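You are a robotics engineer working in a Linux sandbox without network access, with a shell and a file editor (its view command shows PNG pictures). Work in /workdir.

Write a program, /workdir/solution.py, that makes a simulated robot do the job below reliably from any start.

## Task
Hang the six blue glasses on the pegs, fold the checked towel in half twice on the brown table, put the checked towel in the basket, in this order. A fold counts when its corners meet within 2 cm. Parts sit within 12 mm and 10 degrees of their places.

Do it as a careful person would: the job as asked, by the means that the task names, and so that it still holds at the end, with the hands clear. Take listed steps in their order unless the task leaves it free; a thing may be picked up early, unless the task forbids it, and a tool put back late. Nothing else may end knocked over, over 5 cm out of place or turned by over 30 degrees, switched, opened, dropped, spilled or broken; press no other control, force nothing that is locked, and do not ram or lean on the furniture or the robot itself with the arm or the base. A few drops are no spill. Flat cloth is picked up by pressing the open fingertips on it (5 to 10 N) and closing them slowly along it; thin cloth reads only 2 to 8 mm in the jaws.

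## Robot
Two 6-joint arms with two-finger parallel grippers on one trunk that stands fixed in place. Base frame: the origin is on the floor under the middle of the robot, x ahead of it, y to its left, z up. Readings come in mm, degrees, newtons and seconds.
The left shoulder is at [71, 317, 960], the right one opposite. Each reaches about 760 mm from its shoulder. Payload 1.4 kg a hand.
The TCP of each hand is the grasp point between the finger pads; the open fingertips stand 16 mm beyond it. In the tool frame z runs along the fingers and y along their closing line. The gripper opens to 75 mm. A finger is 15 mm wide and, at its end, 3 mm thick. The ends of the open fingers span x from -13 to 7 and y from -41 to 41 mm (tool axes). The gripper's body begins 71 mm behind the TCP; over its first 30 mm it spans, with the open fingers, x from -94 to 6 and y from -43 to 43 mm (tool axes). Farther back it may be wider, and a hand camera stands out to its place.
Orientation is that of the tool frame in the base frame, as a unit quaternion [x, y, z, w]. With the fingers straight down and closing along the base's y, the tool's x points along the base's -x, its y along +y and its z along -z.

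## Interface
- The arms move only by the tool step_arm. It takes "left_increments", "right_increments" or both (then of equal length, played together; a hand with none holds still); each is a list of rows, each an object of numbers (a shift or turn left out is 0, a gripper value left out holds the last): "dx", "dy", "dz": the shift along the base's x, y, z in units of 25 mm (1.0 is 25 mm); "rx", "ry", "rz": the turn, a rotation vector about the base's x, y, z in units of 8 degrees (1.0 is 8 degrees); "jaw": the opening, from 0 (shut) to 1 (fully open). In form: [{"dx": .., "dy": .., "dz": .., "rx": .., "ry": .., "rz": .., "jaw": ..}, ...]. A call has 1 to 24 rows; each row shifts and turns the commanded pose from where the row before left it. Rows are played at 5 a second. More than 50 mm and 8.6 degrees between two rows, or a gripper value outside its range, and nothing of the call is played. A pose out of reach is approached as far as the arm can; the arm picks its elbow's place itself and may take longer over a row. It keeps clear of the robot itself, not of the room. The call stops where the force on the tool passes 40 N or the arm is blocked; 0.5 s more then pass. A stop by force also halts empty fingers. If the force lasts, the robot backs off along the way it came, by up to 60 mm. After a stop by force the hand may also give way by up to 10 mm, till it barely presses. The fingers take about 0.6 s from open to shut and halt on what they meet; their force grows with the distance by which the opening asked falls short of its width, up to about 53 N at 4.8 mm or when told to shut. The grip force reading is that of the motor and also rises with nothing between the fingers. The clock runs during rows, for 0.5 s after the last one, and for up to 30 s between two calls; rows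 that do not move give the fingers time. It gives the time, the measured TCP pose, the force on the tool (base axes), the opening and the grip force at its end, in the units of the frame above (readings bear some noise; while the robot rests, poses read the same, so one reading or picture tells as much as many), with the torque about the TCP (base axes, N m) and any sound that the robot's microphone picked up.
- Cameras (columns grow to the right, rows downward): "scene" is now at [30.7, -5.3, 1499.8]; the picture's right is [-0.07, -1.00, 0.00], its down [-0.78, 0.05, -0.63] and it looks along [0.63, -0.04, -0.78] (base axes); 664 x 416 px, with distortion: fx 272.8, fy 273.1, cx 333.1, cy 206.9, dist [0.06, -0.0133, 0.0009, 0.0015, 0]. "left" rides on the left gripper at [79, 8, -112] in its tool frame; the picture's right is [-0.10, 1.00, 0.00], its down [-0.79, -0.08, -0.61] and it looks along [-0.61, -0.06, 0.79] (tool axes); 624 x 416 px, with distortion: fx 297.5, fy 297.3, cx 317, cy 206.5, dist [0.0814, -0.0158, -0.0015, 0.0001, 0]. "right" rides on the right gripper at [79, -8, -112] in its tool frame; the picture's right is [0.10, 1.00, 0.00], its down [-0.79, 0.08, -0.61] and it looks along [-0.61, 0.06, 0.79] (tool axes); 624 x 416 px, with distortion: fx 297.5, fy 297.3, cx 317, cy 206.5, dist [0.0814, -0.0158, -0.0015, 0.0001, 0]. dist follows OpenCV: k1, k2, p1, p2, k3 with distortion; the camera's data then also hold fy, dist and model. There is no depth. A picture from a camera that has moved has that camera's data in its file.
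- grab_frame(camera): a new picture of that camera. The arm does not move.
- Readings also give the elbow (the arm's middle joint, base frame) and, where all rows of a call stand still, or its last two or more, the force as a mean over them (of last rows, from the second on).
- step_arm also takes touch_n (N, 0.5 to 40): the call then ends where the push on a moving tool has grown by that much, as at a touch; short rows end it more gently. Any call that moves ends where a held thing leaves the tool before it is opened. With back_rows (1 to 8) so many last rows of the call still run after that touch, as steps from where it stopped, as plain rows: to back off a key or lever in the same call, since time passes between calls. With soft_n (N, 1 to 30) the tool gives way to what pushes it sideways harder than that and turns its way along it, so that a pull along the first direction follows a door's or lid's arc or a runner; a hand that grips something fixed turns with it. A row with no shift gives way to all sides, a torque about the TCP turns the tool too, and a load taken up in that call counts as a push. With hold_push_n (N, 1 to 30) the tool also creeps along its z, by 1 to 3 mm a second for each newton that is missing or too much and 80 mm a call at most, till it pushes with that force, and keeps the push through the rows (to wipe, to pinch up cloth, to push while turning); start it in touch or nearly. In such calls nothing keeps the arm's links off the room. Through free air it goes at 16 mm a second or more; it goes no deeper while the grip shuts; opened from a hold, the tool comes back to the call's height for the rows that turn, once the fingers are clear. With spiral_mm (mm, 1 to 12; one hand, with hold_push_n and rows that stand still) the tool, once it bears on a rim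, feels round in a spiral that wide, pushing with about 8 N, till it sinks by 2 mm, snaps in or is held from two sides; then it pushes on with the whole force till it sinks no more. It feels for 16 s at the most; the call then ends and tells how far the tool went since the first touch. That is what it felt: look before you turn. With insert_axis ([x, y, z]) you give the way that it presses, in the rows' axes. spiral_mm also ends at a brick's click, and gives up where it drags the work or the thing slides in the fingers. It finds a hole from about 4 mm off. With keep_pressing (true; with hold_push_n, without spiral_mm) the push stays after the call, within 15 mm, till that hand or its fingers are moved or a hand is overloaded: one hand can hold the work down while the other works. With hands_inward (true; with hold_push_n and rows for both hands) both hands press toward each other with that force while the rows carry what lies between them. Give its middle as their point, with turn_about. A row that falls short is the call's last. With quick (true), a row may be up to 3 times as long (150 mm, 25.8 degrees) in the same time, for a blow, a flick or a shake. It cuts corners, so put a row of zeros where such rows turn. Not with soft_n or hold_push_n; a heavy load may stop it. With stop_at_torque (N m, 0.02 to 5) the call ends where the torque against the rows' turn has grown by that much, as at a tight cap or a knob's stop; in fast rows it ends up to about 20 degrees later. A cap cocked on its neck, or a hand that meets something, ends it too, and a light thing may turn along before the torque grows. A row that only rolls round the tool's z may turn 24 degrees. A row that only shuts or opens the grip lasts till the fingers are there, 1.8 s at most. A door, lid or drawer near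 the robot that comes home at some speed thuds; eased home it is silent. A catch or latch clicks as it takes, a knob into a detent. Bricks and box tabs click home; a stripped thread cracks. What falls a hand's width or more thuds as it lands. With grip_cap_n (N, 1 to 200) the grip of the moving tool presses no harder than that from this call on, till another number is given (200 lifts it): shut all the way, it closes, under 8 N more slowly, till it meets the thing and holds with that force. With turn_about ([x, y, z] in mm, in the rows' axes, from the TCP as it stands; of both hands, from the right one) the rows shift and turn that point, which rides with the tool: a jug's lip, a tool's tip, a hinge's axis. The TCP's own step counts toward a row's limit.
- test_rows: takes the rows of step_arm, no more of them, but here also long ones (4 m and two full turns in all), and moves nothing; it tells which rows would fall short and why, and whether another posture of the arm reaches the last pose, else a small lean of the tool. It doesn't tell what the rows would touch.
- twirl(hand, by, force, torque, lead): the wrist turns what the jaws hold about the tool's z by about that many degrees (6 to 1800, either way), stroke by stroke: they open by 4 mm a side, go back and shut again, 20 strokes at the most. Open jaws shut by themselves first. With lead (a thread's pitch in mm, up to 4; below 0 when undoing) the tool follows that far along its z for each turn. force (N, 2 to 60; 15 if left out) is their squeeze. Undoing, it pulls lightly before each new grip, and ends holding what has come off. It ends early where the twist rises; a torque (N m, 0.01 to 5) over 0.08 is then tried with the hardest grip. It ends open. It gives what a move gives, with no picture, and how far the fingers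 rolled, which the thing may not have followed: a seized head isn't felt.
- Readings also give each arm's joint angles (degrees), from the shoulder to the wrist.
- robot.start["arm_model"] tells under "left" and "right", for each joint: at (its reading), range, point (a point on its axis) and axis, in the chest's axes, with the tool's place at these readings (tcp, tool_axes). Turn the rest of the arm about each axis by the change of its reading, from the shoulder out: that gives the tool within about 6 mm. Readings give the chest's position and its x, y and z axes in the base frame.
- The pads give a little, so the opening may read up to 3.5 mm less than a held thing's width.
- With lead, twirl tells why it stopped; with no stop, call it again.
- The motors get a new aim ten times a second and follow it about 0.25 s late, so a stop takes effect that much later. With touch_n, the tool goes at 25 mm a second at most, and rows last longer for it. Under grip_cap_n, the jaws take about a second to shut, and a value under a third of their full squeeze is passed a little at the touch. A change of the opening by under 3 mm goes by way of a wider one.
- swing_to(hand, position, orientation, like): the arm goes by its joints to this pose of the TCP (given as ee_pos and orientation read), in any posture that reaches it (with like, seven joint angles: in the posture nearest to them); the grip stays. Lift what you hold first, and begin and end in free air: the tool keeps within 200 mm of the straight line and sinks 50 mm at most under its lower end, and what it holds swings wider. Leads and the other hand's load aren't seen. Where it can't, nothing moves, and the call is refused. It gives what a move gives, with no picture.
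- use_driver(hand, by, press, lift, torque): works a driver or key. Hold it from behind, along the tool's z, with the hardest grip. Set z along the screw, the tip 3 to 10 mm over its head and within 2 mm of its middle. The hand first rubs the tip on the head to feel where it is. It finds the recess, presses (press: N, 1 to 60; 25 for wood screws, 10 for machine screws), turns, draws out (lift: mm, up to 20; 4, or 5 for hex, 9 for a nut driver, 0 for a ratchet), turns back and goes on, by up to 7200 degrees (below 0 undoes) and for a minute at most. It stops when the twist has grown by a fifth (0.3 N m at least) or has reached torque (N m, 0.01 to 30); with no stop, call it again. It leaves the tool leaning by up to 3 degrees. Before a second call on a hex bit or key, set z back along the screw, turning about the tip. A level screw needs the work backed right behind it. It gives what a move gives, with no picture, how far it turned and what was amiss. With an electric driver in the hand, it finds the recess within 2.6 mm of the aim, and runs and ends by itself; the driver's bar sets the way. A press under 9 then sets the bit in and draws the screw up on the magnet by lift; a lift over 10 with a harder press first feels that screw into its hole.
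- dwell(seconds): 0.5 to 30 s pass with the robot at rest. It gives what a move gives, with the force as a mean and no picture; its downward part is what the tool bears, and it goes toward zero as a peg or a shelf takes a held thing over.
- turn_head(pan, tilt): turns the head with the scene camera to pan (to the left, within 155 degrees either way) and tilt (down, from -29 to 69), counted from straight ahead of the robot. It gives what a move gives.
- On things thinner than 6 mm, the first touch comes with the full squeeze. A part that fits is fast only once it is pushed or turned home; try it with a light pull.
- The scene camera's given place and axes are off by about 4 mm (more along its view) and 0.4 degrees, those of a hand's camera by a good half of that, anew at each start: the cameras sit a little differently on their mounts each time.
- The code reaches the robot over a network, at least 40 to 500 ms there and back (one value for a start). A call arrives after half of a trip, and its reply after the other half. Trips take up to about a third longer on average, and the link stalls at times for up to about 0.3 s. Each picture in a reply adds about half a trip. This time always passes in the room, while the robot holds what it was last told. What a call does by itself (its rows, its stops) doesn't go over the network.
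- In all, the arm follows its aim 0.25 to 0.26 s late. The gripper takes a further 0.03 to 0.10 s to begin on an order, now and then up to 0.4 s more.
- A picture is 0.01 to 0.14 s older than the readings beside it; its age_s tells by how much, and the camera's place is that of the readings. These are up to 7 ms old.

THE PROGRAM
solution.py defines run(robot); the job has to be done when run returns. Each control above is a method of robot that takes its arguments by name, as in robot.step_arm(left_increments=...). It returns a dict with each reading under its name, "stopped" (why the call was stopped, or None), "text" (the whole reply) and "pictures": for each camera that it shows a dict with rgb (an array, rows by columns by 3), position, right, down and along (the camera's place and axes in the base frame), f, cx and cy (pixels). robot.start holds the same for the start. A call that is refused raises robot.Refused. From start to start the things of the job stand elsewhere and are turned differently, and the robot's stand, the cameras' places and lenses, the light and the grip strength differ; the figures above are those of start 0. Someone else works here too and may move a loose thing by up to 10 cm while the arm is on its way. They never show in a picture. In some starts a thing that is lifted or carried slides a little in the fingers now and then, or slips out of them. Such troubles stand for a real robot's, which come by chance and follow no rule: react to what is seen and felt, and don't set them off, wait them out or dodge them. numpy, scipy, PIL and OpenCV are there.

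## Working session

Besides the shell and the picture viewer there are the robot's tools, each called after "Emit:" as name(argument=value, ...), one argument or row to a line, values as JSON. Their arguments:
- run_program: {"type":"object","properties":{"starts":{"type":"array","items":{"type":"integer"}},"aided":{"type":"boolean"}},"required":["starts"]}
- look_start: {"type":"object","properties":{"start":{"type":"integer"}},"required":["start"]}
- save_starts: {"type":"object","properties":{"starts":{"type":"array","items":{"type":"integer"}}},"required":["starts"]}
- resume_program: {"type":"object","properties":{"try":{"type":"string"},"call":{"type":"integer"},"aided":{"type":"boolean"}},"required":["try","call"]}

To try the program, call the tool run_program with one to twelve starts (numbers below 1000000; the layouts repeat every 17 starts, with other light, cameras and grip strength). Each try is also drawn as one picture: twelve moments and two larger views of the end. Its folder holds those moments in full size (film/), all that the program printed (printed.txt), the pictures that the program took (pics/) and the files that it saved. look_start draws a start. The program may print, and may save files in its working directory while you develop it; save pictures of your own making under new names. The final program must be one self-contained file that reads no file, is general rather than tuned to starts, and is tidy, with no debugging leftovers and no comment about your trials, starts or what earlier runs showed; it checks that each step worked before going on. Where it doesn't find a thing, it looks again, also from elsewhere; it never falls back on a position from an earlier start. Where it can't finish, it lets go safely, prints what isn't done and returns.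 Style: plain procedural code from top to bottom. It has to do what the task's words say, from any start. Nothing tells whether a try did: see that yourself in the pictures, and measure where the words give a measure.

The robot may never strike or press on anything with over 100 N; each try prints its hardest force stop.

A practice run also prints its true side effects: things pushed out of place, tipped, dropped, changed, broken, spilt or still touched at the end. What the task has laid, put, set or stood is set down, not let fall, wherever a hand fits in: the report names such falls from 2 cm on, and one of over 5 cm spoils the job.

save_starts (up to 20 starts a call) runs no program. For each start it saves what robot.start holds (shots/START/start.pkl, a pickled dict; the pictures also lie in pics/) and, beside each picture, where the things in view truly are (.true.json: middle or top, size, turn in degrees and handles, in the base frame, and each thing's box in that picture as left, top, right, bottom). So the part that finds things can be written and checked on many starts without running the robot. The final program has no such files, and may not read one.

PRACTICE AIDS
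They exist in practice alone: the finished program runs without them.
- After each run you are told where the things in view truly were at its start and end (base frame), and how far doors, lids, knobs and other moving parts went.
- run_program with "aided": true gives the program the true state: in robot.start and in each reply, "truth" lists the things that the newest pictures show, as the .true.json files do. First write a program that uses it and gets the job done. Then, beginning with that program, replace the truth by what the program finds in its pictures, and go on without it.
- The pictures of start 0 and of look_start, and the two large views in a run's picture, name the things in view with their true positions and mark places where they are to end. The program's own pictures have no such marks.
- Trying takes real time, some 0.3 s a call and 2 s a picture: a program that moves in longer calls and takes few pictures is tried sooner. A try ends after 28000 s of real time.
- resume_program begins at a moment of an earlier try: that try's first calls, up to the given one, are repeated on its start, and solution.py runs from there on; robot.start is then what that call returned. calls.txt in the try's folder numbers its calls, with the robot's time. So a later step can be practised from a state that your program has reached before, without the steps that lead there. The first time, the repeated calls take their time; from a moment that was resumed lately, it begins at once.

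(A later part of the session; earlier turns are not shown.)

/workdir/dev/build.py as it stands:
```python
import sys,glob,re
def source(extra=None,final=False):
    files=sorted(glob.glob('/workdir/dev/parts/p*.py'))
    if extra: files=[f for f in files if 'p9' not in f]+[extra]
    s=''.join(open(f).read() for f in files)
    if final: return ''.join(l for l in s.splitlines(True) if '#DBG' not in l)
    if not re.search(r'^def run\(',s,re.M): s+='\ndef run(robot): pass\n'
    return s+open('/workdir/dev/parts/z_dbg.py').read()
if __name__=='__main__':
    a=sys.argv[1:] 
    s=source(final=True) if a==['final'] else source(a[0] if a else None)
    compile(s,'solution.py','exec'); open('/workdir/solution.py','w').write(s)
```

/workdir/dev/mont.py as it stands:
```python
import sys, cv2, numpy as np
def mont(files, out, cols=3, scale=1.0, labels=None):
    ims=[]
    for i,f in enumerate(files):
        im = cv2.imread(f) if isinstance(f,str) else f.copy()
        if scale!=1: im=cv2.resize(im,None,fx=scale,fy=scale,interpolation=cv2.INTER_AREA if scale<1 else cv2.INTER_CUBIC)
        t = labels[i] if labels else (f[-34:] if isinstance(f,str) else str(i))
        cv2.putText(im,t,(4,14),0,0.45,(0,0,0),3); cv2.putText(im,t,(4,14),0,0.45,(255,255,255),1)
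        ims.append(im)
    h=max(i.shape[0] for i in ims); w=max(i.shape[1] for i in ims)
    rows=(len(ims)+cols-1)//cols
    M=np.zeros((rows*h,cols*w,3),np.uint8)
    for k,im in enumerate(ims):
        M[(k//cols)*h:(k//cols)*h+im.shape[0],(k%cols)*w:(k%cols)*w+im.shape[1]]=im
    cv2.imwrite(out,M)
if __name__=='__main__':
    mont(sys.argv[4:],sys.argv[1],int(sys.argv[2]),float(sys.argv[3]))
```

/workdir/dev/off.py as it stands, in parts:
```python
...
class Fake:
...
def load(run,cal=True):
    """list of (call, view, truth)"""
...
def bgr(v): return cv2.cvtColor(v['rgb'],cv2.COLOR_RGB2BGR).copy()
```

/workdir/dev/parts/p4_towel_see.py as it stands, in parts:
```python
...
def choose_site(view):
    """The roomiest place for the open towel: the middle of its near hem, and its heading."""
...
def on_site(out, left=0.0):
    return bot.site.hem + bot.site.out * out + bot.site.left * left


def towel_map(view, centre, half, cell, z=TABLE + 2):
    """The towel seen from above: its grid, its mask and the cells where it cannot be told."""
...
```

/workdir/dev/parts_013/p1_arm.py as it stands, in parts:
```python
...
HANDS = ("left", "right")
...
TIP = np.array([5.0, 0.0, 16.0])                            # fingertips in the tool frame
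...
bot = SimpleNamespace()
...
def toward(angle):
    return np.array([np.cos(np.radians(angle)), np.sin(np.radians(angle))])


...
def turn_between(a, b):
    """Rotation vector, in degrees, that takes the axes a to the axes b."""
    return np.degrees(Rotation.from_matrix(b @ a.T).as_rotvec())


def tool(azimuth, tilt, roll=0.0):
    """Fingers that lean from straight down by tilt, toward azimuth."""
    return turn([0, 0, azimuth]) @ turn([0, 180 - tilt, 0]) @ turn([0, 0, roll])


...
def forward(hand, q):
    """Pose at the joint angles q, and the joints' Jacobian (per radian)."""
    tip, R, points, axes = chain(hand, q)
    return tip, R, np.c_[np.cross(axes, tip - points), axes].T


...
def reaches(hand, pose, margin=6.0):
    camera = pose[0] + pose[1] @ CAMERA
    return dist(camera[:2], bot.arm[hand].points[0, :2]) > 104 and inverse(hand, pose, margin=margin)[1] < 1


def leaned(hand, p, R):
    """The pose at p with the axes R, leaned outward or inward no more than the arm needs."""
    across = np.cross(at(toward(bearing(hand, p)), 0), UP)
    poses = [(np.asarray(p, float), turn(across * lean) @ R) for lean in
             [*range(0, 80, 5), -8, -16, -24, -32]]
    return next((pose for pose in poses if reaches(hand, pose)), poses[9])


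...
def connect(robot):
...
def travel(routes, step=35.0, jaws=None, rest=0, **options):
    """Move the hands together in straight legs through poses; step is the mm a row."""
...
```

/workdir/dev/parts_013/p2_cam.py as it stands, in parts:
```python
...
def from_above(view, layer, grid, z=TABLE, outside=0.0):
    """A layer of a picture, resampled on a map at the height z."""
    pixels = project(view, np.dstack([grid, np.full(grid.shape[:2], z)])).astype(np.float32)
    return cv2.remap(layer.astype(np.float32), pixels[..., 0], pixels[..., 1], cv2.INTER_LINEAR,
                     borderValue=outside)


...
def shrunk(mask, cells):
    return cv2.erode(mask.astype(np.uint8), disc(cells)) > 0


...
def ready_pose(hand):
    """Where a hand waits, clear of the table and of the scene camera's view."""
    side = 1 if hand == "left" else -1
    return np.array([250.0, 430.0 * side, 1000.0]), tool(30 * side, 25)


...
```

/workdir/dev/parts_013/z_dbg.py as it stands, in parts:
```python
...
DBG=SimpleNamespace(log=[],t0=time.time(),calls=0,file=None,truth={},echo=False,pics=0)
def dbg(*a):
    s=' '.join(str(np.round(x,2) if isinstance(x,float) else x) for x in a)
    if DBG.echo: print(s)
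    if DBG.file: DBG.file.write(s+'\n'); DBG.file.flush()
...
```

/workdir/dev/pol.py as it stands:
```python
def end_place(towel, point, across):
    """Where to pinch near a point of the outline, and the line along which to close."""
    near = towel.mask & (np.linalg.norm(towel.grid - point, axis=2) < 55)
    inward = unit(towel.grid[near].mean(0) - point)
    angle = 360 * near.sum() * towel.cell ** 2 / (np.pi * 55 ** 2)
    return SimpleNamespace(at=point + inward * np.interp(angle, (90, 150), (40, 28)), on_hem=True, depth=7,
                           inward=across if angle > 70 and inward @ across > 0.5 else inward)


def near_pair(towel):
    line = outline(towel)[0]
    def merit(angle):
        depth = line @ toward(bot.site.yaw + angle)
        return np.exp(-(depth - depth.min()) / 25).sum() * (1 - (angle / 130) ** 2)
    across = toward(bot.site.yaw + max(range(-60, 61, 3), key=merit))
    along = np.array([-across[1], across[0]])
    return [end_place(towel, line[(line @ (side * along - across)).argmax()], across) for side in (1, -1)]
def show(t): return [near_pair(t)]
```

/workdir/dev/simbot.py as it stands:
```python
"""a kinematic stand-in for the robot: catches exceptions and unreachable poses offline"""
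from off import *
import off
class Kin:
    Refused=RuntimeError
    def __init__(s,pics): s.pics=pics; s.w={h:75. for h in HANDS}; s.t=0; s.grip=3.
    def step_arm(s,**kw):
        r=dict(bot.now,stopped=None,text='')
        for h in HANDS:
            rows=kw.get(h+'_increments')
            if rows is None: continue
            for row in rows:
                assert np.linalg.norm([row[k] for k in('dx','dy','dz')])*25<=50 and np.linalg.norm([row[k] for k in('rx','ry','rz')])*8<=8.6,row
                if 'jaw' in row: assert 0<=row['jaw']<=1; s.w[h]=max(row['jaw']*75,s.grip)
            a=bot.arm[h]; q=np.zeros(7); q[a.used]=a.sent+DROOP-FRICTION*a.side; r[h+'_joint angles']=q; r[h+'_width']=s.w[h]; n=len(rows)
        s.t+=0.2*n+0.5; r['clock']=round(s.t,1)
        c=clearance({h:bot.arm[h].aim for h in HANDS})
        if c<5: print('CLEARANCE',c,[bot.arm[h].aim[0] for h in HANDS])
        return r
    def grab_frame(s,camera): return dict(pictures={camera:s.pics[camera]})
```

View /workdir/dev/m1.png

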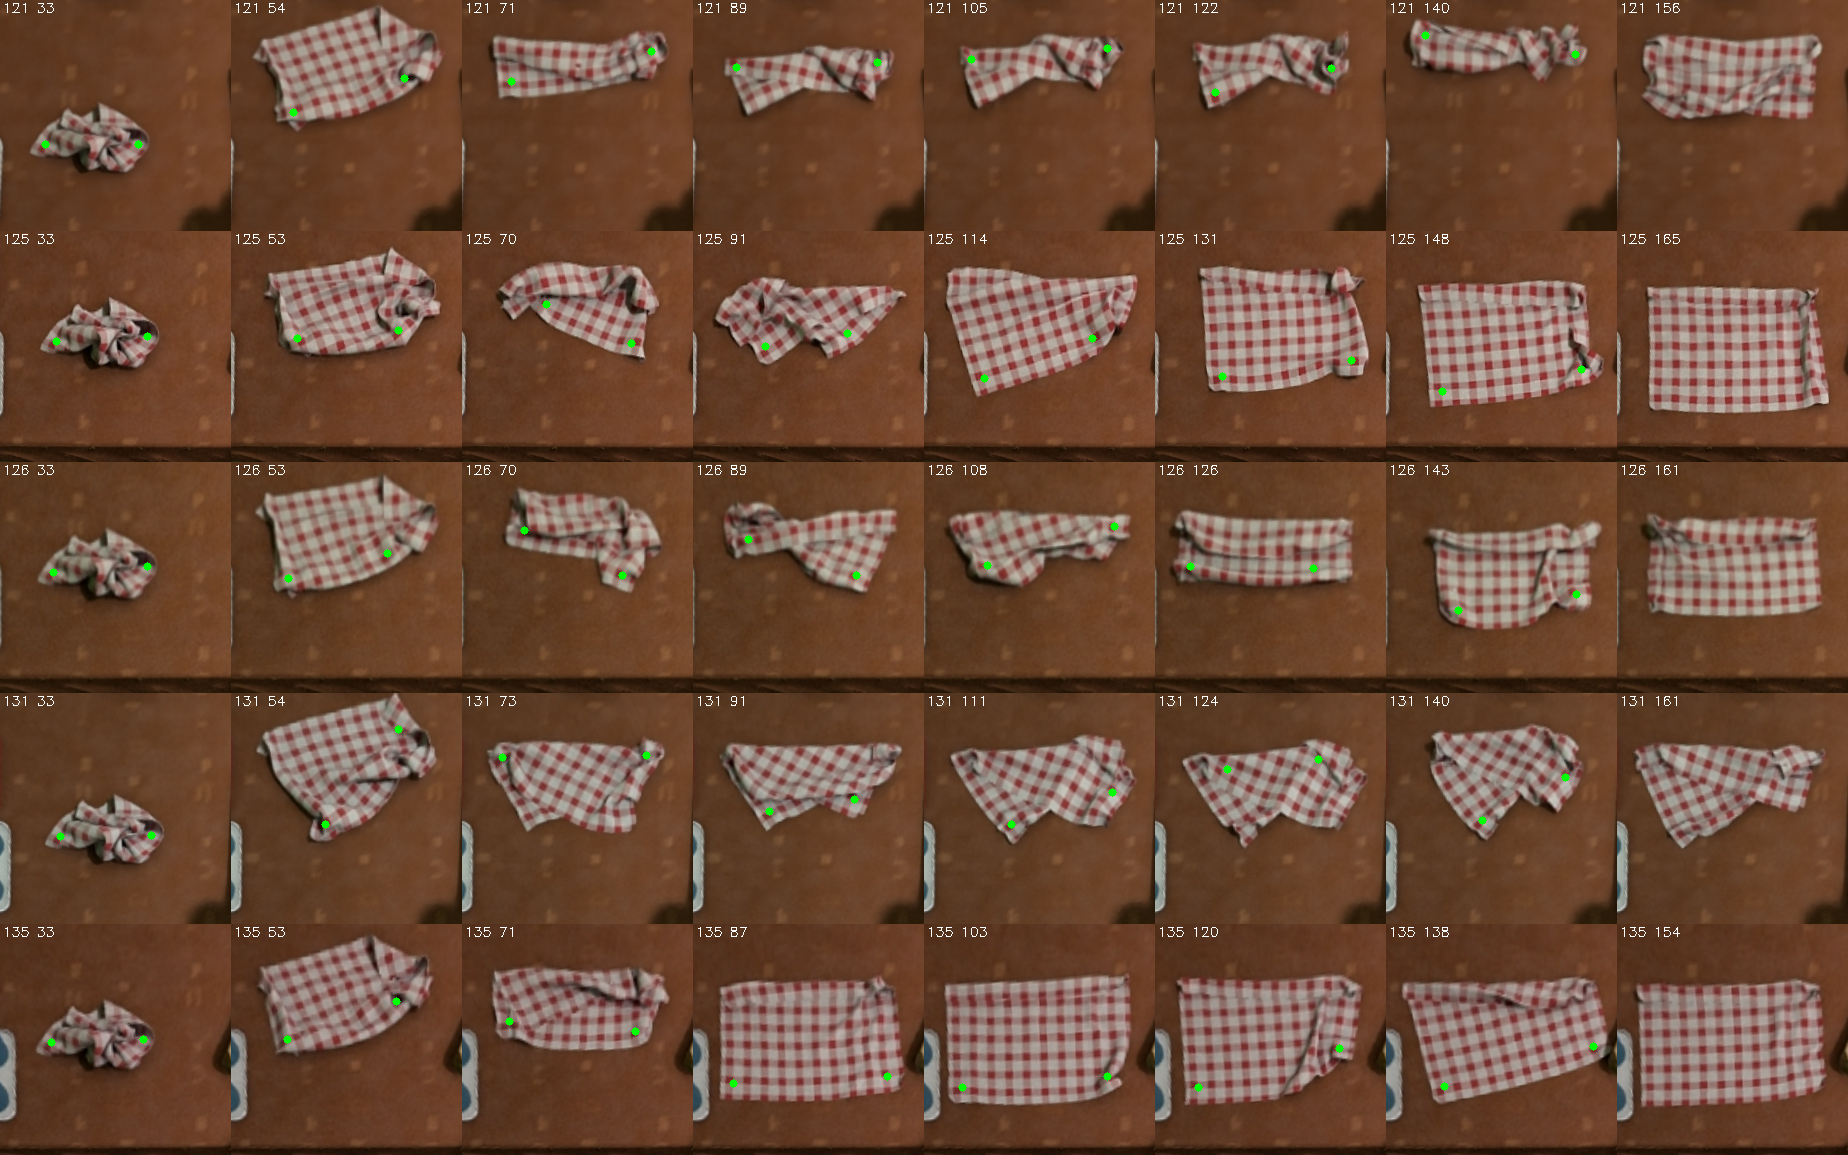

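```bash
cd /workdir/dev; cat t_lay.py; grep -h "^site" ../runs/01[34]_start*/log.txt | head -0; for d in ../runs/01[34]_start*; do s=${d##*start}; echo "$((s%17)) $s $(grep -m1 '^site' $d/log.txt) $(grep -m1 '^basket' $d/log.txt) $(grep -m1 '^tray' $d/log.txt)"; done | sort -n; python3 t_lay.py >/dev/null 2>&1
```

```text
from off import *
import re
DBG.echo=False
ims=[];labs=[]; seen={}
for d in sorted(glob.glob('/workdir/runs/01[013]_start*')):
    s=int(d.split('start')[1]); 
    if os.path.exists(d+'/mark_glasses.pkl') and os.path.exists(d+'/log.pkl'): seen[s%17]=d.split('/')[-1]
for k,run in sorted(seen.items()):
    c,keep=pickle.load(open(f'/workdir/runs/{run}/mark_glasses.pkl','rb'))[:2]
    v=[v for v in load(run) if v['name']=='scene' and v['call']>c][0]
    for n in('stands','tray','edge','tray_seen'): setattr(bot,n,keep.get(n))
    choose_site(v)
    g=plan_grid((520,30),480,3.0); im=from_above(v,bgr(v),g,752).astype(np.uint8)[::-1,::-1].copy()
    px=lambda q:(len(g)-1-(np.array(q)[...,:2]-g[0,0])/3.0)[...,::-1].astype(np.int32)
    cv2.polylines(im,[px([on_site(a,b) for a,b in((0,188),(280,188),(280,-188),(0,-188))])],True,(0,255,0))
    for x in (300,400,500,600,700): cv2.line(im,px((x,510)).tolist(),px((x,490)).tolist(),(255,255,255))
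    ims.append(im[40:-30]); labs.append(f'{k} e{bot.edge:.0f} {bot.site.hem.round()}')
mont(ims,'m1.png',5,1,labs)
0 102 site 317.0 [353.  95.] 0 25.09 basket [ 517.7 -302.8   15.7] 0.74 tray [446.  451.2  -7.2]
0 119 site 317.0 [353.  90.] 0 24.86 basket [ 515.6 -311.3   18. ] 0.73 tray [448.4 448.9  -8.9]
1 103 site 221.0 [443.1 125. ] -12 29.55 basket [ 463.5 -258.3  -12.5] 0.74 tray [359.5 436.2   0.9]
1 120 site 221.0 [320. 110.] 0 2.84 basket [ 462.  -258.3  -11.6] 0.75 tray [359.3 433.3   1.2]
2 104 site 218.0 [320. -20.] 0 37.69 basket [ 453.  -402.7    2.1] 0.73 tray [353.5 342.1  -1.7]
2 121 site 215.0 [320. -15.] 0 34.1 basket [ 447.  -396.2    2.9] 0.73 tray [353.1 341.7  -2.8]
4 106 site 257.0 [326.6 -45. ] -2 11.57 basket [ 425.5 -404.1   -2.7] 0.73 tray [388.4 288.8  -6.2]
4 123 site 257.0 [320. -50.] 0 8.1 basket [ 426.4 -399.8   -0.9] 0.73 tray [390.  289.3  -6.1]
6 108 site 323.0 [359.   0.] 0 29.1 basket [ 570.8 -393.6   75. ] 0.8 tray [456.8 353.5   0.4]
6 125 site 320.0 [356.   0.] 0 32.85 basket [ 565.2 -399.1   74.4] 0.81 tray [456.3 351.2  -0.2]
7 109 site 317.0 [353.   0.] 0 37.44 basket [ 525.7 -396.3   -5.9] 0.74 tray [451.2 356.7   0.8]
7 126 site 317.0 [353.   0.] 0 37.27 basket [ 527.3 -396.2   -5.8] 0.75 tray [450.5 357.    1.1]
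8 110 site 212.0 [320. 135.] 0 34.34 basket [ 386.6 -240.    -0.4] 0.72 tray [351.  496.5  -4.8]
8 127   
9 111 site 188.0 [396.1  90. ] -4 19.65 basket [ 385.4 -272.5   -8.1] 0.74 tray [301.2 384.7  -2.6]
11 113 site 224.0 [415.6 135. ] 10 17.88 basket [ 435.4 -215.7   74.1] 0.83 tray [360.9 483.4  -2.9]
11 130 site 218.0 [326.6 160. ] -2 8.42 basket [ 429.6 -214.1   74.3] 0.83 tray [360.5 488.4  -3.1]
12 131 site 218.0 [320.  10.] 0 17.16 basket [ 411.3 -358.3   -6. ] 0.74 tray [359.4 347.3   0.4]
13 115 site 317.0 [359.6 -35. ] 2 17.89 basket [ 507.  -416.9   13.3] 0.73 tray [451.2 306.1   0.9]
13 132 site 320.0 [356. -30.] 0 16.99 basket [ 512.  -419.7   14.2] 0.73 tray [452.7 305.9   0.6]
14 116 site 209.0 [320.   5.] 0 26.57 basket [ 418.9 -381.    -7.9] 0.73 tray [345. 351.  -1.]
14 133 site 209.0 [320.   5.] 0 26.91 basket [ 418.9 -383.3   -9.5] 0.74 tray [345.7 353.7  -1.3]
16 118 site 275.0 [326.6   0. ] 2 4.21 basket [ 502.8 -385.    64.5] 0.82 tray [411.1 326.4   1.3]
16 135 site 275.0 [326.6   0. ] 2 5.68 basket [ 505.3 -384.6   64.6] 0.81 tray [408.4 327.    2.2]
```

View /workdir/dev/m1.png

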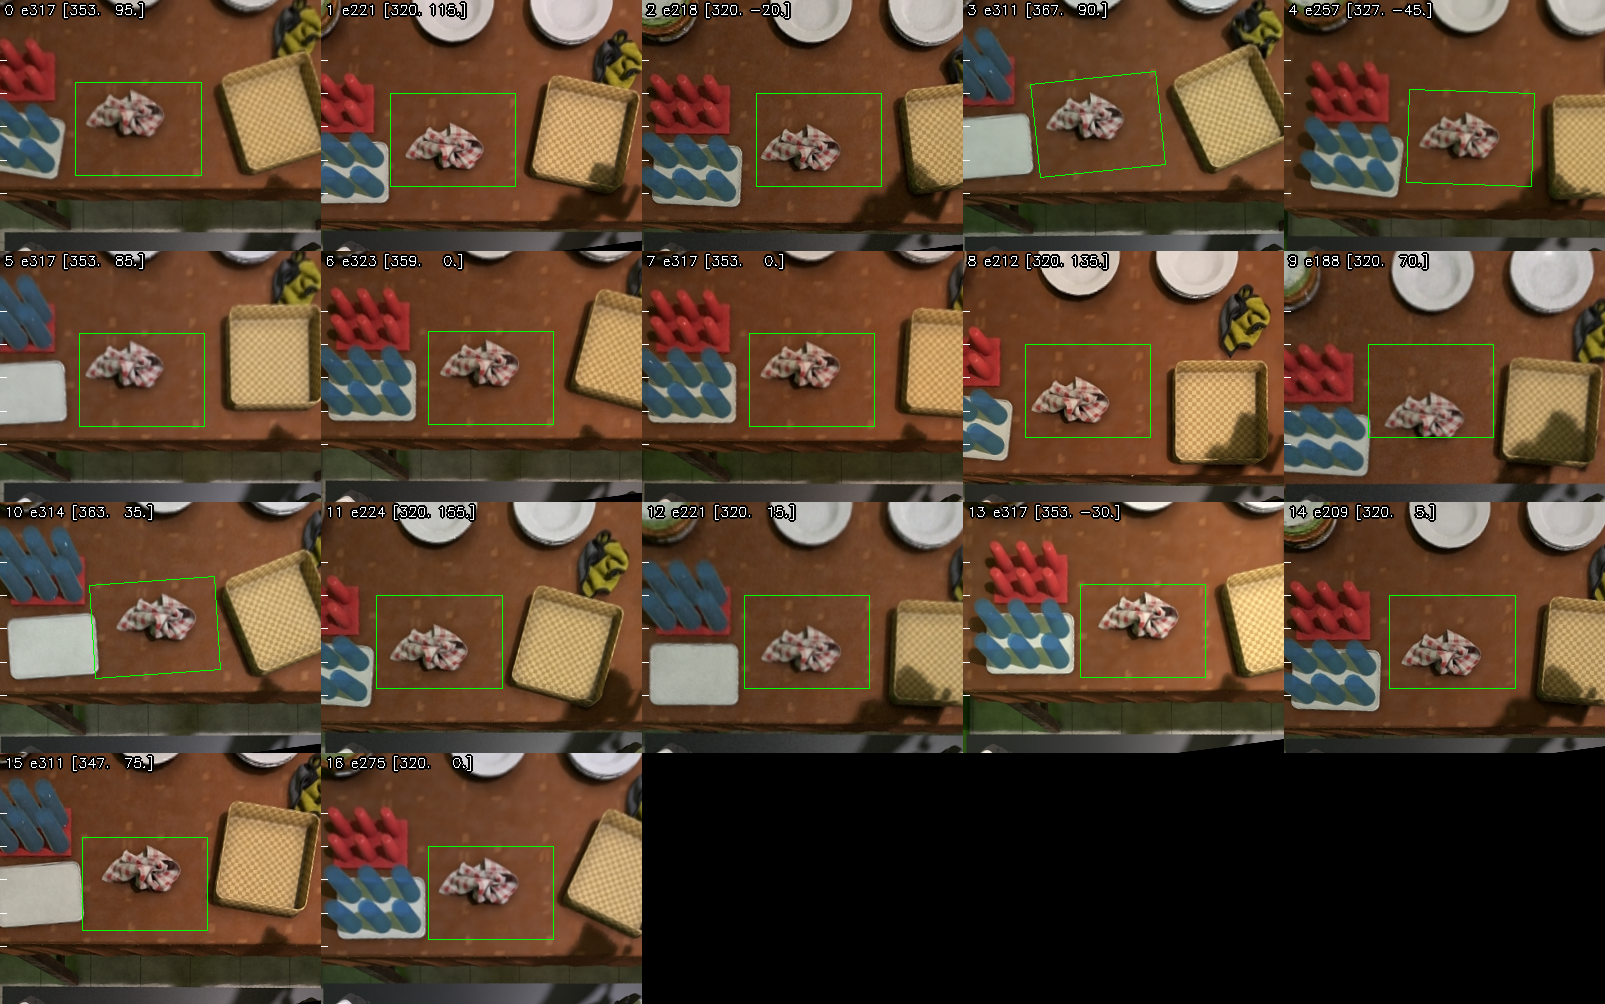

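```bash
cd /workdir/dev; cat > t_flap.py <<'E'
from off import *
DBG.echo=False
ims=[];labs=[]
for run,lo in (('014_start135',87),('014_start125',131),('014_start132',112)):
    for v in load(run):
        if v['name']=='right' and v['call']>lo:
            ims.append(bgr(v)); labs.append(f"{run[9:]} {v['call']}")
mont(ims[:9],'m1.png',3,1,labs)
E
python3 t_flap.py
```

```text
(no output)
```

View /workdir/dev/m1.png

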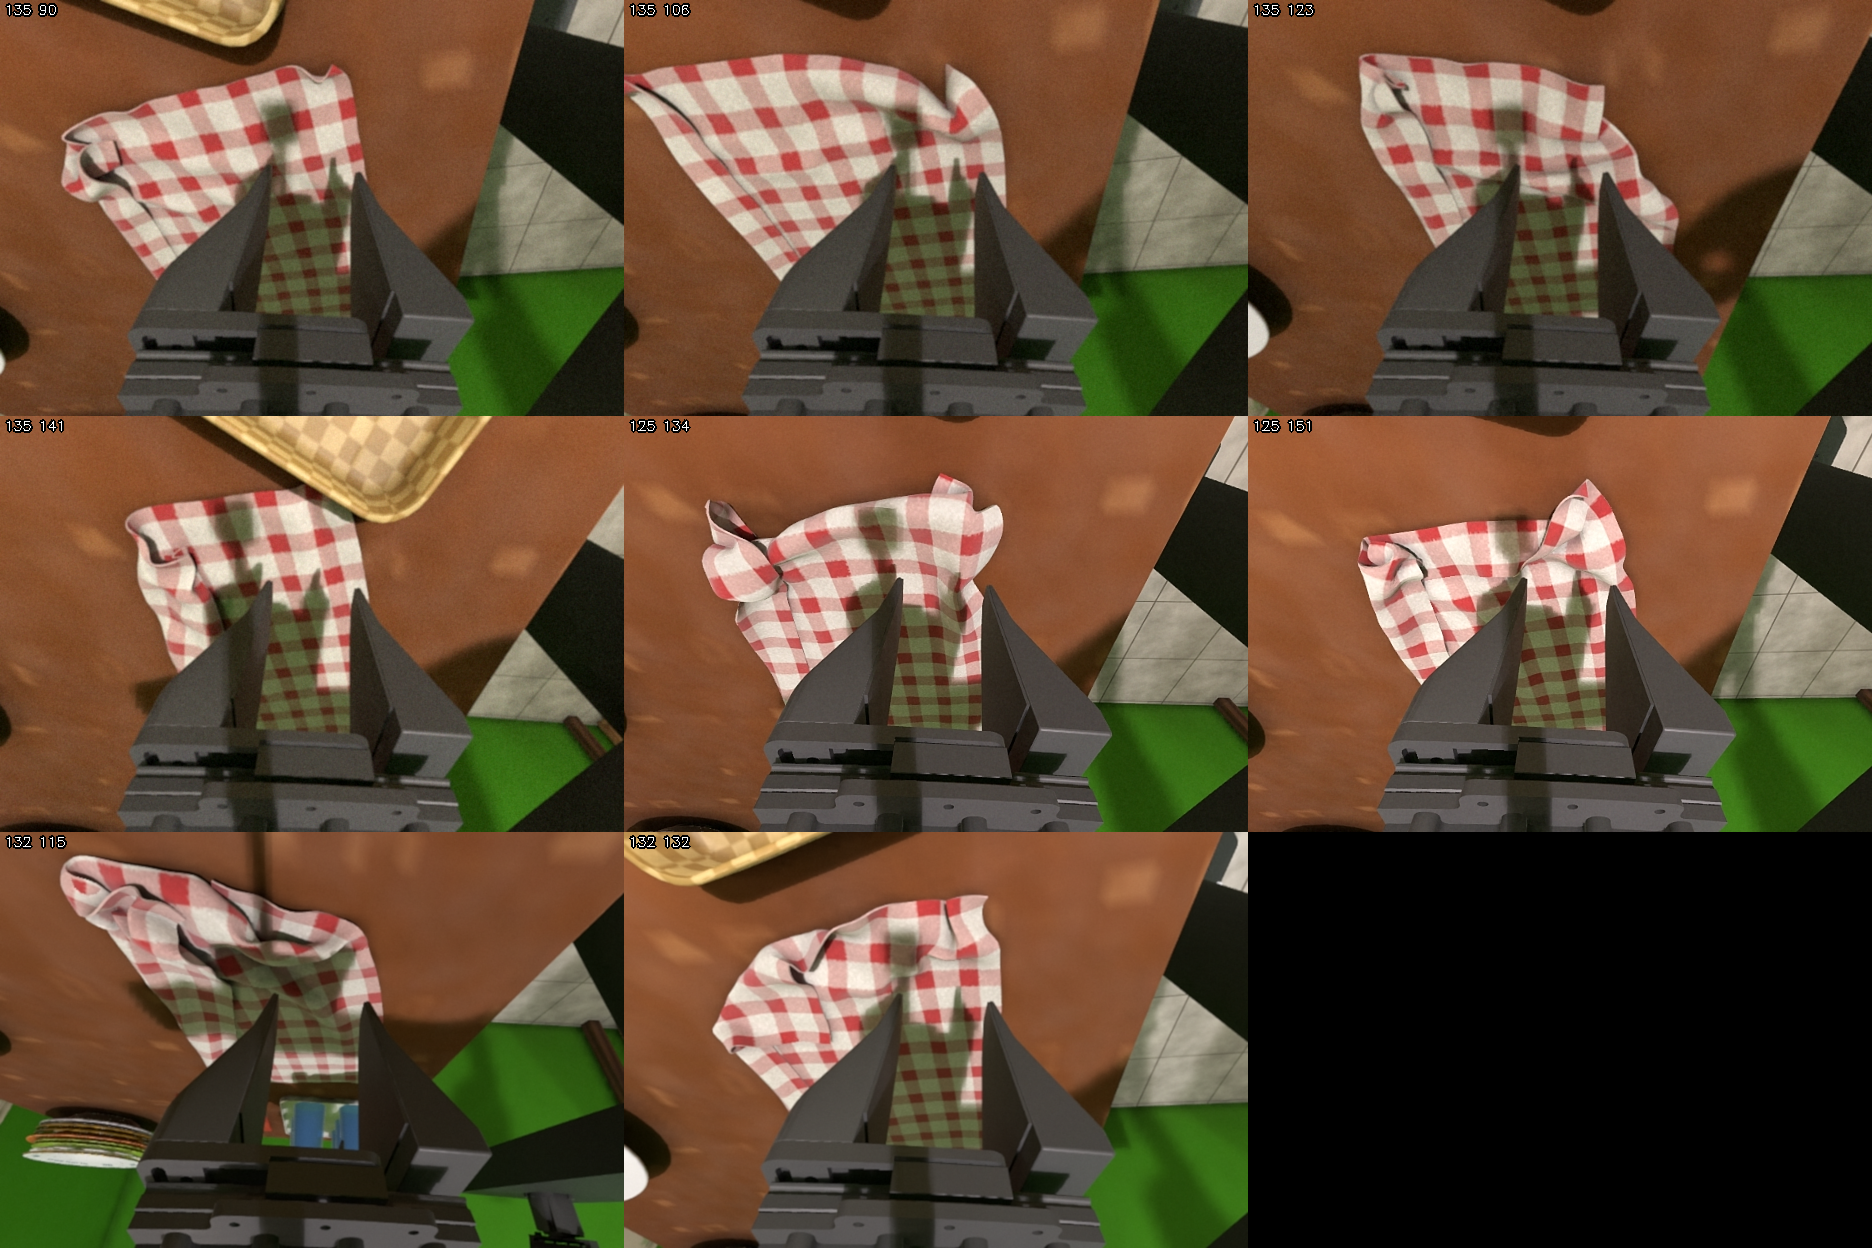

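```bash
cd /workdir/dev; cat > e11.py <<'E'
def run(robot):
    connect(robot)
    travel({hand: [ready_pose(hand)] for hand in HANDS}, step=44)
    h='right'; n=0
    for y in (-200,-120,-40,40):
      for z in (1170,1110,1020,900,752):
        for az,tilt in ((-90,0),(0,0),(90,0),(0,30),(90,22),(0,-15)):
            p0,R0=forward(h,bot.arm[h].sent)[:2]; R=tool(az,tilt); p=np.array([380.,y,z])
            if not reaches(h,(p,R)): continue
            ch=np.r_[(p-R@TIP-p0+R0@TIP)/25,turn_between(R0,R)/8]
            rows=[dict(zip(("dx","dy","dz","rx","ry","rz"),ch.tolist()))]+[dict(dx=-0.4)]*23
            t=robot.test_rows(right_increments=rows)['text']
            mine=next((380-10*k for k in range(24) if not reaches(h,(p-[10*k,0,0],R))),None)
            dbg(y,z,az,tilt,'mine',mine,t.replace('\n',' | ')[:420])
E
python3 build.py e11.py
```

```text
(no output)
```

Emit:
run_program(
  starts=[136],
  aided=true,
)

```text
start 136: the program ran to its end; ended at 8 s after 45 calls; force stops 0; side effects: none; picture: runs/015_start136/film.png
truly, at the start (base frame, mm): 
truly, at the end (base frame, mm):
```

```bash
cd /workdir/runs/015_start136; cut -c1-330 log.txt | head -8; echo; sed -E 's/(.{0,30}mine [0-9None]*).*(rows? [0-9]+[^.;]{0,90}).*/\1 \2/' log.txt | cut -c1-150
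```

```text
   [1] t=3.3 real=3   l:[ 249.3  430.7 1001.4] off[-0.7  0.7  1.4] rot[ 0.1 -0.3 -0. ] held[ 0.6 -0.7  1.1 -1.1  1.   1.2] F[0.3, 1.4, 2.4] w75.0/0.1 r:[ 251.2 -428.5  996.1] off[ 1.2  1.5 -3.9] rot[0.5 0.3 0.1] held[-0.5  0.6 -1.5 -0.6 -0.6 -1.2] F[-1.9, 2.1, -1.3] w75.0/0.1
-200 1110 0 30 mine 290 right hand would fall short: row 16, 17, 18, 19, 20, 21, 22, 23, 24 (row 16: joint 4 at its end (1 is at the shoulder); short by 11.0 mm and 0.0 degrees; no clear posture reaches the last pose from here; it does with the tool turned by [26.0, 0.0, 15.0] degrees about the base axes)
-200 1020 0 30 mine 220 every row is in reach
-200 900 -90 0 mine 180 right hand would fall short: row 21, 22, 23, 24 (row 21: the arm would meet the robot's body; short by 6.0 mm and 0.0 degrees; no clear posture reaches the last pose from here; it does with the tool turned by [0.0, 30.0, 0.0] degrees about the base axes)
-200 900 0 0 mine 160 every row is in reach
-200 900 90 0 mine 160 every row is in reach
-200 900 0 30 mine 220 every row is in reach
-200 900 90 22 mine 160 every row is in reach

   [1] t=3.3 real=3   l:[ 249.3  430.7 1001.4] off[-0.7  0.7  1.4] rot[ 0.1 -0.3 -0. ] held[ 0.6 -0.7  1.1 -1.1  1.   1.2] F[0.3, 1.4, 2.4] w75.0/0.1 
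-200 1110 0 30 mine 290 row 16: joint 4 at its end (1 is at the shoulder)
-200 1020 0 30 mine 220 every row is in reach
-200 900 -90 0 mine 180 row 21: the arm would meet the robot's body
-200 900 0 0 mine 160 every row is in reach
-200 900 90 0 mine 160 every row is in reach
-200 900 0 30 mine 220 every row is in reach
-200 900 90 22 mine 160 every row is in reach
-200 752 -90 0 mine 180 row 17: the arm would meet the robot's body
-200 752 0 0 mine 160 row 22: the arm would meet the robot's body
-200 752 90 0 mine 160 row 17: the arm would meet the robot's body
-200 752 0 30 mine 220 row 8: the arm would meet the robot's body
-200 752 90 22 mine 160 row 17: the arm would meet the robot's body
-200 752 0 -15 mine None row 24: the arm would meet the robot's body
-120 1020 0 30 mine 160 every row is in reach
-120 1020 90 22 mine None every row is in reach
-120 900 -90 0 mine 370 row 10: joint 6 at its end (1 is at the shoulder)
-120 900 0 0 mine None every row is in reach
-120 900 90 0 mine None every row is in reach
-120 900 0 30 mine None every row is in reach
-120 900 90 22 mine None every row is in reach
-120 752 -90 0 mine 370 row 10: joint 6 at its end (1 is at the shoulder)
-120 752 0 0 mine None row 23: the arm would meet the robot's body
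-120 752 90 0 mine None row 17: the arm would meet the robot's body
-120 752 0 30 mine None row 8: the arm would meet the robot's body
-120 752 90 22 mine None row 17: the arm would meet the robot's body
-120 752 0 -15 mine None row 24: the arm would meet the robot's body
-40 1020 0 30 mine 150 every row is in reach
-40 1020 90 22 mine None every row is in reach
-40 900 0 0 mine None every row is in reach
-40 900 90 0 mine None every row is in reach
-40 900 0 30 mine None every row is in reach
-40 900 90 22 mine None every row is in reach
-40 752 0 0 mine None row 23: the arm would meet the robot's body
-40 752 90 0 mine None row 17: the arm would meet the robot's body
-40 752 0 30 mine None row 8: the arm would meet the robot's body
-40 752 90 22 mine None row 17: the arm would meet the robot's body
-40 752 0 -15 mine None row 24: the arm would meet the robot's body
40 1020 0 30 mine 190 every row is in reach
40 900 0 30 mine None every row is in reach
40 900 90 22 mine None every row is in reach
40 752 0 0 mine None row 23: the arm would meet the robot's body
40 752 90 0 mine None row 17: the arm would meet the robot's body
40 752 0 30 mine None row 8: the arm would meet the robot's body
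40 752 90 22 mine None row 17: the arm would meet the robot's body
END real 18.82
```

```bash
cd /workdir/dev; python3 build.py e10.py; cat t_e10.py; cat > t_reach.py <<'E'
from off import *
DBG.echo=False
st=pickle.load(open('/workdir/shots/3/start.pkl','rb')); connect(Fake(st))
h='right'
for y in (-200,-150,-60,20):
  for az in (90,0,-60):
    print('y',y,'az',az)
    for z in (1180,1150,1120,1090,1050,1000,950):
        row=''
        for x in range(200,740,30):
            p=leaned(h,(x,y,z),tool(az,0)); row+=f'{np.degrees(np.arccos(min(1,-p[1][2,2]))):4.0f}' if reaches(h,p) else '   .'
        print(' ',z,row)
E
python3 t_reach.py
```

```text
import build,sys
_src=build.source; build.source=lambda *a,**k:_src('e10.py')
exec(open('simbot.py').read().replace('from off import *','exec(open("off.py").read())'))
dbg_call=lambda t:None
real_map=towel_map
def poly_map(poly,centre,half,cell):
    g=plan_grid(centre,half,cell); m=np.zeros(g.shape[:2],np.uint8); cv2.fillPoly(m,[(((np.array(poly)-g[0,0])/cell)[:,::-1]).round().astype(np.int32)],1)
    d=ndi.distance_transform_edt(m)*cell
    return SimpleNamespace(grid=g,cell=cell,mask=m>0,unknown=np.zeros(m.shape,bool),dye=0.4*np.cos(2*np.pi*(d-18)/36))
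def rect(a0,a1,b0,b1): return [on_site(a0,b0),on_site(a1,b0),on_site(a1,b1),on_site(a0,b1)]
def dbg(*a):
    if a[0] in('SHORT','site','chosen','lift: span','tilts','no room for two','scoop tilt','tilt') or str(a[0]).startswith('VAR'): print('    ',*[np.round(x,1) if isinstance(x,float) else x for x in a])
for s in map(int,sys.argv[1:]):
    V=load(f'010_start{s}'); c=pickle.load(open(f'/workdir/runs/010_start{s}/mark_glasses.pkl','rb'))
    sc=[v for v in V if v['name']=='scene' and v['call']>c[0]]; v=sc[0]
    bot.tray_seen=c[1]['tray_seen']; bot.stands=c[1]['stands']; bot.tray=None; print('==',s); choose_site(v)
    bot.dice=np.random.default_rng(s); bot.spy=False; bot.robot=Kin({}); _look=look; look=lambda c:v
    bot.bunched=[]; bot.keep_off=100; bot.lower=np.array([1,1,0,0.])
    def home():
        for h in HANDS:
            a=bot.arm[h]; a.goal=inverse(h,ready_pose(h))[0]; a.sent=read_joints(a.goal,0,a.errors); a.aim=ready_pose(h); a.unsure=False
    def attempt(name,poly,f):
        global towel_map
        towel_map=real_map if poly is None else (lambda view,c,h,cell,z=0:poly_map(poly,c,h,cell))
        if poly is not None: DBG.truth['checked towel']=dict(own_corners=[[*p,751+i] for i,p in zip((0,2,3,1),poly)],centre=np.mean(poly,0),lies_open=1,top_z=0)
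        home(); t=time.time(); t1=bot.robot.t
        try: f(towel_map(v,on_site(150),345,1.5)); park(); print(' ',name,'cpu %.1f robot %.0f'%(time.time()-t,bot.robot.t-t1))
        except Miss as m: print(' ',name,'MISS',m)
    attempt('crumple',None,lambda t:spread_once(t,False))
    v=sc[1]; attempt('second',None,lambda t:spread_once(t,False))
    X=rect(0,LONG,-140,140); Y=rect(0,SHORT,-188,188)
    attempt('X->Y',X,lambda t:spread_once(t,False))
    attempt('one',None,lambda t:spread_once(t,True))
    attempt('Y->Y',Y,lambda t:spread_once(t,False))
    attempt('fold1',Y,lambda t:fold_middles(near_corners(t)))
    P=rect(40,180,-188,188)
    attempt('over',P,lambda t:fold_end(frame_of(t),'over'))
    attempt('hang',rect(40,180,-155,188),lambda t:fold_end(frame_of(t),'hang'))
    attempt('two',P,lambda t:fold_two(frame_of(t)))
    def nd(t):
        DBG.truth['checked towel']['own_corners']=[[*on_site(a,b),751] for a,b in((55,180),(30,-190),(40,-188),(40,188))]
        strip_views(frame_of(t)); nudge(frame_of(t))
    attempt('nudge',P,nd)
    attempt('basket',rect(40,180,-150,38),into_basket)
    look=_look; towel_map=real_map
y -200 az 90
  1180    .   .  45  45  40  40  40  40  40  40  45  45  50  55  60  65  70  75
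  1150    .   .  40  35  35  35  35  35  35  35  35  40  45  50  55  60  65  70
  1120    .  35  35  30  30  30  30  30  30  30  30  35  40  45  50  55  60  65
  1090    .  30  25  25  25  25  25  25  25  25  30  30  35  40  45  50  55  60
  1050    .  20  15  15  15  15  15  15  15  20  20  25  30  35  40  45  50  55
  1000    5   5   5   5   5   5   5   5  10  10  15  15  20  25  35  40  45  50
  950    0   0   0   0   0   0   0   0   0   5   5  10  15  20  25  35  40  45
y -200 az 0
  1180    .   .   .  45  45  45  40  45  45  45  50  55  60  65  65  70  75   .
  1150    .   .   .  40  35  35  35  40  40  40  45  50  55  60  60  65  70  75
  1120    .   .   .  30  30  30  30  30  35  35  40  45  50  55  55  60  65  75
  1090    .   .  25  25  25  25  25  25  30  30  35  40  45  50  55  60  65  70
  1050    .   .  15  15  15  15  20  20  20  25  25  30  35  40  50  55  60  65
  1000    5   5   5   5   5   5  10  10  15  15  20  25  30  35  40  45  50  60
  950    0   0   0   0   0   0   0   0   5  10  10  20  25  30  35  40  50  55
y -200 az -60
  1180    .  50  45  40  40  40  40  40  40  40  45  50  50  55  60  65  70  75
  1150    .  45  40  35  35  35  35  35  35  35  40  40  45  50  55  60  65  70
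  1120    .  40  35  30  30  30  30  30  30  30  35  35  40  45  50  55  60  65
  1090   40  30  25  25  25  25  25  25  25  25  30  30  35  40  45  50  55  65
  1050   25  20  20  15  15  15  15  15  20  20  20  25  30  35  40  45  50  60
  1000   10   5   5   5   5   5   5   5  10  10  15  20  25  30  35  40  45  55
  950    0   0   0   0   0   0   0   0   0   5  10  10  15  25  30  35  40  50
y -150 az 90
  1180    .  45  45  40  40  40  40  40  40  45  45  50  55  55  60  65  70  75
  1150    .  40  40  35  35  35  35  35  35  35  40  45  50  50  55  60  65  70
  1120    .  35  30  30  30  30  30  30  30  30  35  40  45  45  50  55  60  70
  1090    .  25  25  25  25  25  25  25  25  25  30  35  40  45  50  55  60  65
  1050   20  15  15  15  15  15  15  15  20  20  25  25  30  35  40  45  55  60
  1000    5   5   5   5   5   5   5  10  10  15  15  20  25  30  35  40  45  55
  950    0   0   0   0   0   0   0   0   5   5  10  15  20  25  30  35  40  50
y -150 az 0
  1180    .   .  45  45  40  40  40  45  45  50  50  55  60  65  70  75   .   .
  1150    .  40  40  35  35  35  35  40  40  45  45  50  55  60  65  70  75   .
  1120    .  35  30  30  30  30  30  30  35  35  40  45  50  55  60  65  70  75
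  1090   30  25  25  25  25  25  25  25  30  30  35  40  45  50  55  60  65  70
  1050   20  15  15  15  15  15  20  20  20  25  30  35  40  45  50  55  60  65
  1000    5   5   5   5   5   5  10  10  15  15  20  25  30  40  45  50  55  60
  950    0   0   0   0   0   0   0   5   5  10  15  20  25  30  40  45  50  55
y -150 az -60
  1180   50  45  40  40  40  40  40  40  40  40  45  50  55  55  60  65  70   .
  1150   45  40  35  35  35  35  35  35  35  35  40  45  45  50  55  60  65  75
  1120   35  35  30  30  30  30  30  30  30  30  35  40  40  45  50  55  60  70
  1090   30  25  25  25  20  20  20  25  25  25  30  35  40  40  50  55  60  65
  1050   20  20  15  15  15  15  15  15  20  20  20  25  30  35  40  50  55  60
  1000    5   5   5   5   5   5   5  10  10  10  15  20  25  30  35  40  50  55
  950    0   0   0   0   0   0   0   0   0   5  10  15  20  25  30  35  45  50
y -60 az 90
  1180   45  40  40  40  40  40  40  45  45  50  50  55  60  65  70  70   .   .
  1150   35  35  35  35  35  35  35  40  40  45  45  50  55  60  65  70  75   .
  1120   30  30  30  30  30  30  30  35  35  40  40  45  50  55  60  65  70  75
  1090   25  25  25  25  25  25  25  30  30  35  35  40  45  50  55  60  65  70
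  1050   15  15  15  15  15  20  20  20  25  25  30  35  40  45  50  55  60  65
  1000    5   5   5   5  10  10  10  15  15  20  25  30  35  40  45  50  55  60
  950    0   0   0   0   0   0   5   5  10  10  15  20  25  35  40  45  50  55
y -60 az 0
  1180   40  40  40  40  40  40  45  45  50  55  55  60  65  70  75   .   .   .
  1150   35  35  35  35  35  35  40  40  45  45  50  55  60  65  70  75   .   .
  1120   30  30  30  30  30  30  35  35  40  40  45  50  55  60  65  70  75   .
  1090   25  25  25  25  25  25  30  30  30  35  40  45  50  55  60  65  70  75
  1050   15  15  15  15  20  20  20  25  25  30  35  40  45  50  55  60  65  70
  1000    5   5   5   5  10  10  10  15  20  20  25  35  40  45  50  55  60  65
  950    0   0   0   0   0   0   5  10  10  15  20  25  30  40  45  50  55  60
y -60 az -60
  1180   40  40  35  35  35  35  40  40  40  45  45  50  55  60  65  70  75   .
  1150   35  35  30  30  30  30  35  35  35  40  40  45  50  55  60  65  70   .
  1120   30  25  25  25  25  25  30  30  30  35  35  40  45  50  55  60  65  75
  1090   20  20  20  20  20  20  25  25  25  30  30  35  40  45  50  55  60  70
  1050   15  15  15  15  15  15  15  20  20  20  25  30  35  40  45  50  55  65
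  1000    5   5   5   5   5   5  10  10  10  15  20  25  30  35  40  45  50  60
  950    0   0   0   0   0   0   0   5   5  10  10  20  25  30  35  40  45  55
y 20 az 90
  1180   40  40  45  45  45  45  50  50  55  55  60  65  65  70  75   .   .   .
  1150   35  35  35  40  40  40  45  45  50  50  55  60  60  65  70  75   .   .
  1120   30  30  30  30  35  35  35  40  45  45  50  55  55  60  65  70  75   .
  1090   25  25  25  25  30  30  30  35  40  40  45  50  55  55  60  65  75   .
  1050   20  20  20  20  20  25  25  30  30  35  40  45  45  50  55  60  70  75
  1000   10  10  10  10  15  15  15  20  25  30  35  35  40  45  50  55  65  70
  950    0   0   5   5   5  10  10  15  20  20  25  30  35  40  45  50  60  65
y 20 az 0
  1180   40  40  40  40  45  45  50  50  55  60  60  65  70  75   .   .   .   .
  1150   35  35  35  35  40  40  45  45  50  55  55  60  65  70  75   .   .   .
  1120   30  30  30  30  30  35  35  40  45  50  50  55  60  65  70  75   .   .
  1090   25  25  25  25  25  30  30  35  40  45  45  50  55  60  65  70  75   .
  1050   15  15  20  20  20  25  25  30  35  35  40  45  50  55  60  65  70   .
  1000    5  10  10  10  15  15  15  20  25  30  35  40  45  50  55  60  65  75
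  950    0   0   0   5   5  10  10  15  20  25  30  35  40  45  50  55  60  70
y 20 az -60
  1180    .   .  35  35  35  35  40  40  45  50  50  55  60  65  70  75   .   .
  1150    .   .  30  30  30  35  35  35  40  45  45  50  55  60  65  70   .   .
  1120    .   .  25  25  25  30  30  30  35  40  40  45  50  55  60  65  75   .
  1090    .   .  20  20  20  25  25  25  30  35  40  40  45  50  55  60  70  75
  1050    .   .  15  15  15  15  20  20  25  25  30  35  40  45  50  55  65  70
  1000    .   .   5   5  10  10  10  15  15  20  25  30  35  40  45  50  60  65
  950    .   .   0   0   0   0   5   5  10  15  20  25  30  35  40  45  55  60
```

```bash
cd /workdir/dev; cat mkdata.py; cat t_pol.py; cat > t_reg.py <<'E'
from off import *
DBG.echo=False
def regular(towel,angle,sig=20,period=35.5):
    w=shrunk(towel.mask,4/towel.cell).astype(np.float32); blur=lambda a,s:cv2.GaussianBlur(a.astype(np.float32),(0,0),s/towel.cell)
    mean=lambda a,s:blur(a*w,s)/(blur(w,s)+1e-4)
    d=towel.dye-mean(towel.dye,sig); model=0
    for a in (angle,angle+90):
        ph=towel.grid@toward(a)*2*np.pi/period
        model=model+2*(mean(d*np.cos(ph),sig)*np.cos(ph)+mean(d*np.sin(ph),sig)*np.sin(ph))
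    return mean((d-model)**2,7)/(np.median(mean(d**2,sig)[w>0])+1e-6)
def lattice(towel,period=35.5):
    w=shrunk(towel.mask,4/towel.cell); P=towel.grid[w]; d=towel.dye[w]-towel.dye[w].mean()
    A=np.arange(-45,45,1.5); s=[sum(abs((d*np.exp(2j*np.pi*(P@toward(a+k))/period)).mean()) for k in(0,90)) for a in A]
    return A[np.argmax(s)]
ims=[];labs=[]
for run,calls in (('014_start135',(53,87,103,120,138,154)),('014_start125',(114,131,148,165)),('014_start132',(112,129,146)),('014_start123',(102,118)),('014_start120',(89,105)),('014_start119',(85,))):
    keep=pickle.load(open(f'/workdir/runs/{run}/mark_glasses.pkl','rb'))[1]
    for v in load(run):
        if v['call'] in calls:
            for n in('stands','tray','edge','tray_seen'): setattr(bot,n,keep.get(n))
            choose_site(v); t=towel_map(v,on_site(140),225,1.5); a=lattice(t); r=regular(t,a)
            im=from_above(v,bgr(v),t.grid,752).astype(np.uint8); h=cv2.applyColorMap((np.clip(r,0,1)*255).astype(np.uint8),cv2.COLORMAP_JET); h[~t.mask]=0
            ims.append(np.hstack([im[::-1,::-1],h[::-1,::-1]])[30:-30]); labs.append(f"{run[9:]} {v['call']} {a}")
mont(ims,'m1.png',3,1,labs)
E
python3 t_reg.py
```

```text
from off import *
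import re
DBG.echo=False
D=[]
for d in sorted(sum([glob.glob(f'/workdir/runs/{a}_start*') for a in sys.argv[2:]],[])):
    if not(os.path.exists(d+'/mark_glasses.pkl') and os.path.exists(d+'/log.pkl')): continue
    run=d.split('/')[-1]; txt=open(d+'/log.txt').read()
    c,keep=pickle.load(open(d+'/mark_glasses.pkl','rb'))[:2]
    k=0
    for v in load(run):
        if v['name']=='scene' and v['call']>c and re.search(r'\[%d\] look scene[^\n]*\n(tray[^\n]*\n)?basket'%v['call'],txt):
            if k==0:
                for n in('stands','tray','edge','tray_seen'): setattr(bot,n,keep.get(n))
                try: choose_site(v)
                except Miss: break
            t=towel_map(v,on_site(150),345,1.5); t.rgb=from_above(v,bgr(v),t.grid,752).astype(np.uint8); t.dye=t.dye.astype(np.float16); g0=t.grid[0,0]; t.grid=None
            D.append(dict(run=run,call=v['call'],k=k,t=t,centre=on_site(150),site=bot.site,edge=bot.edge,tray=bot.tray,basket=bot.basket,stands=bot.stands[-1:],truth=v['truth'].get('checked towel'))); k+=1
pickle.dump(D,open(sys.argv[1],'wb')); print(len(D))
from off import *
DBG.echo=False
exec(open('pol.py').read())
D=pickle.load(open(sys.argv[1],'rb')); sel=eval('lambda d:'+sys.argv[2]); D=[d for d in D if sel(d)]
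lo=int(sys.argv[3]) if len(sys.argv)>3 else 0
print(len(D)); ims=[];labs=[]
for d in D[lo:lo+48]:
    t=d['t']; t.grid=plan_grid(d['centre'],345,1.5); t.dye=t.dye.astype(np.float32)
    for n in('site','edge','tray','basket','stands'): setattr(bot,n,d[n])
    if not t.mask.any(): continue
    im=t.rgb.copy(); px=lambda q:((np.array(q)[...,:2]-t.grid[0,0])/1.5)[...,::-1].astype(np.int32)
    cv2.polylines(im,[px(outline(t)[0])],True,(255,255,255))
    for i,c in enumerate(d['truth']['own_corners'] if d['truth'] else []): cv2.circle(im,px(c).tolist(),5,(255,255,0),2)
    for k,pair in enumerate(show(t)):
        for p in pair:
            cv2.circle(im,px(p.at).tolist(),7-2*k,[(0,255,0),(255,0,255),(0,0,255)][min(k,2)],-1); cv2.line(im,px(p.at-20*p.inward).tolist(),px(p.at+20*p.inward).tolist(),(0,0,0),2)
    m=np.argwhere(t.mask); c=np.clip((m.max(0)+m.min(0))//2,150,len(im)-150)
    ims.append(im[c[0]-140:c[0]+140,c[1]-150:c[1]+150][::-1,::-1].copy()); labs.append(f"{d['run'][9:]} {d['call']}")
mont(ims,'m1.png',8,0.68,labs)
```

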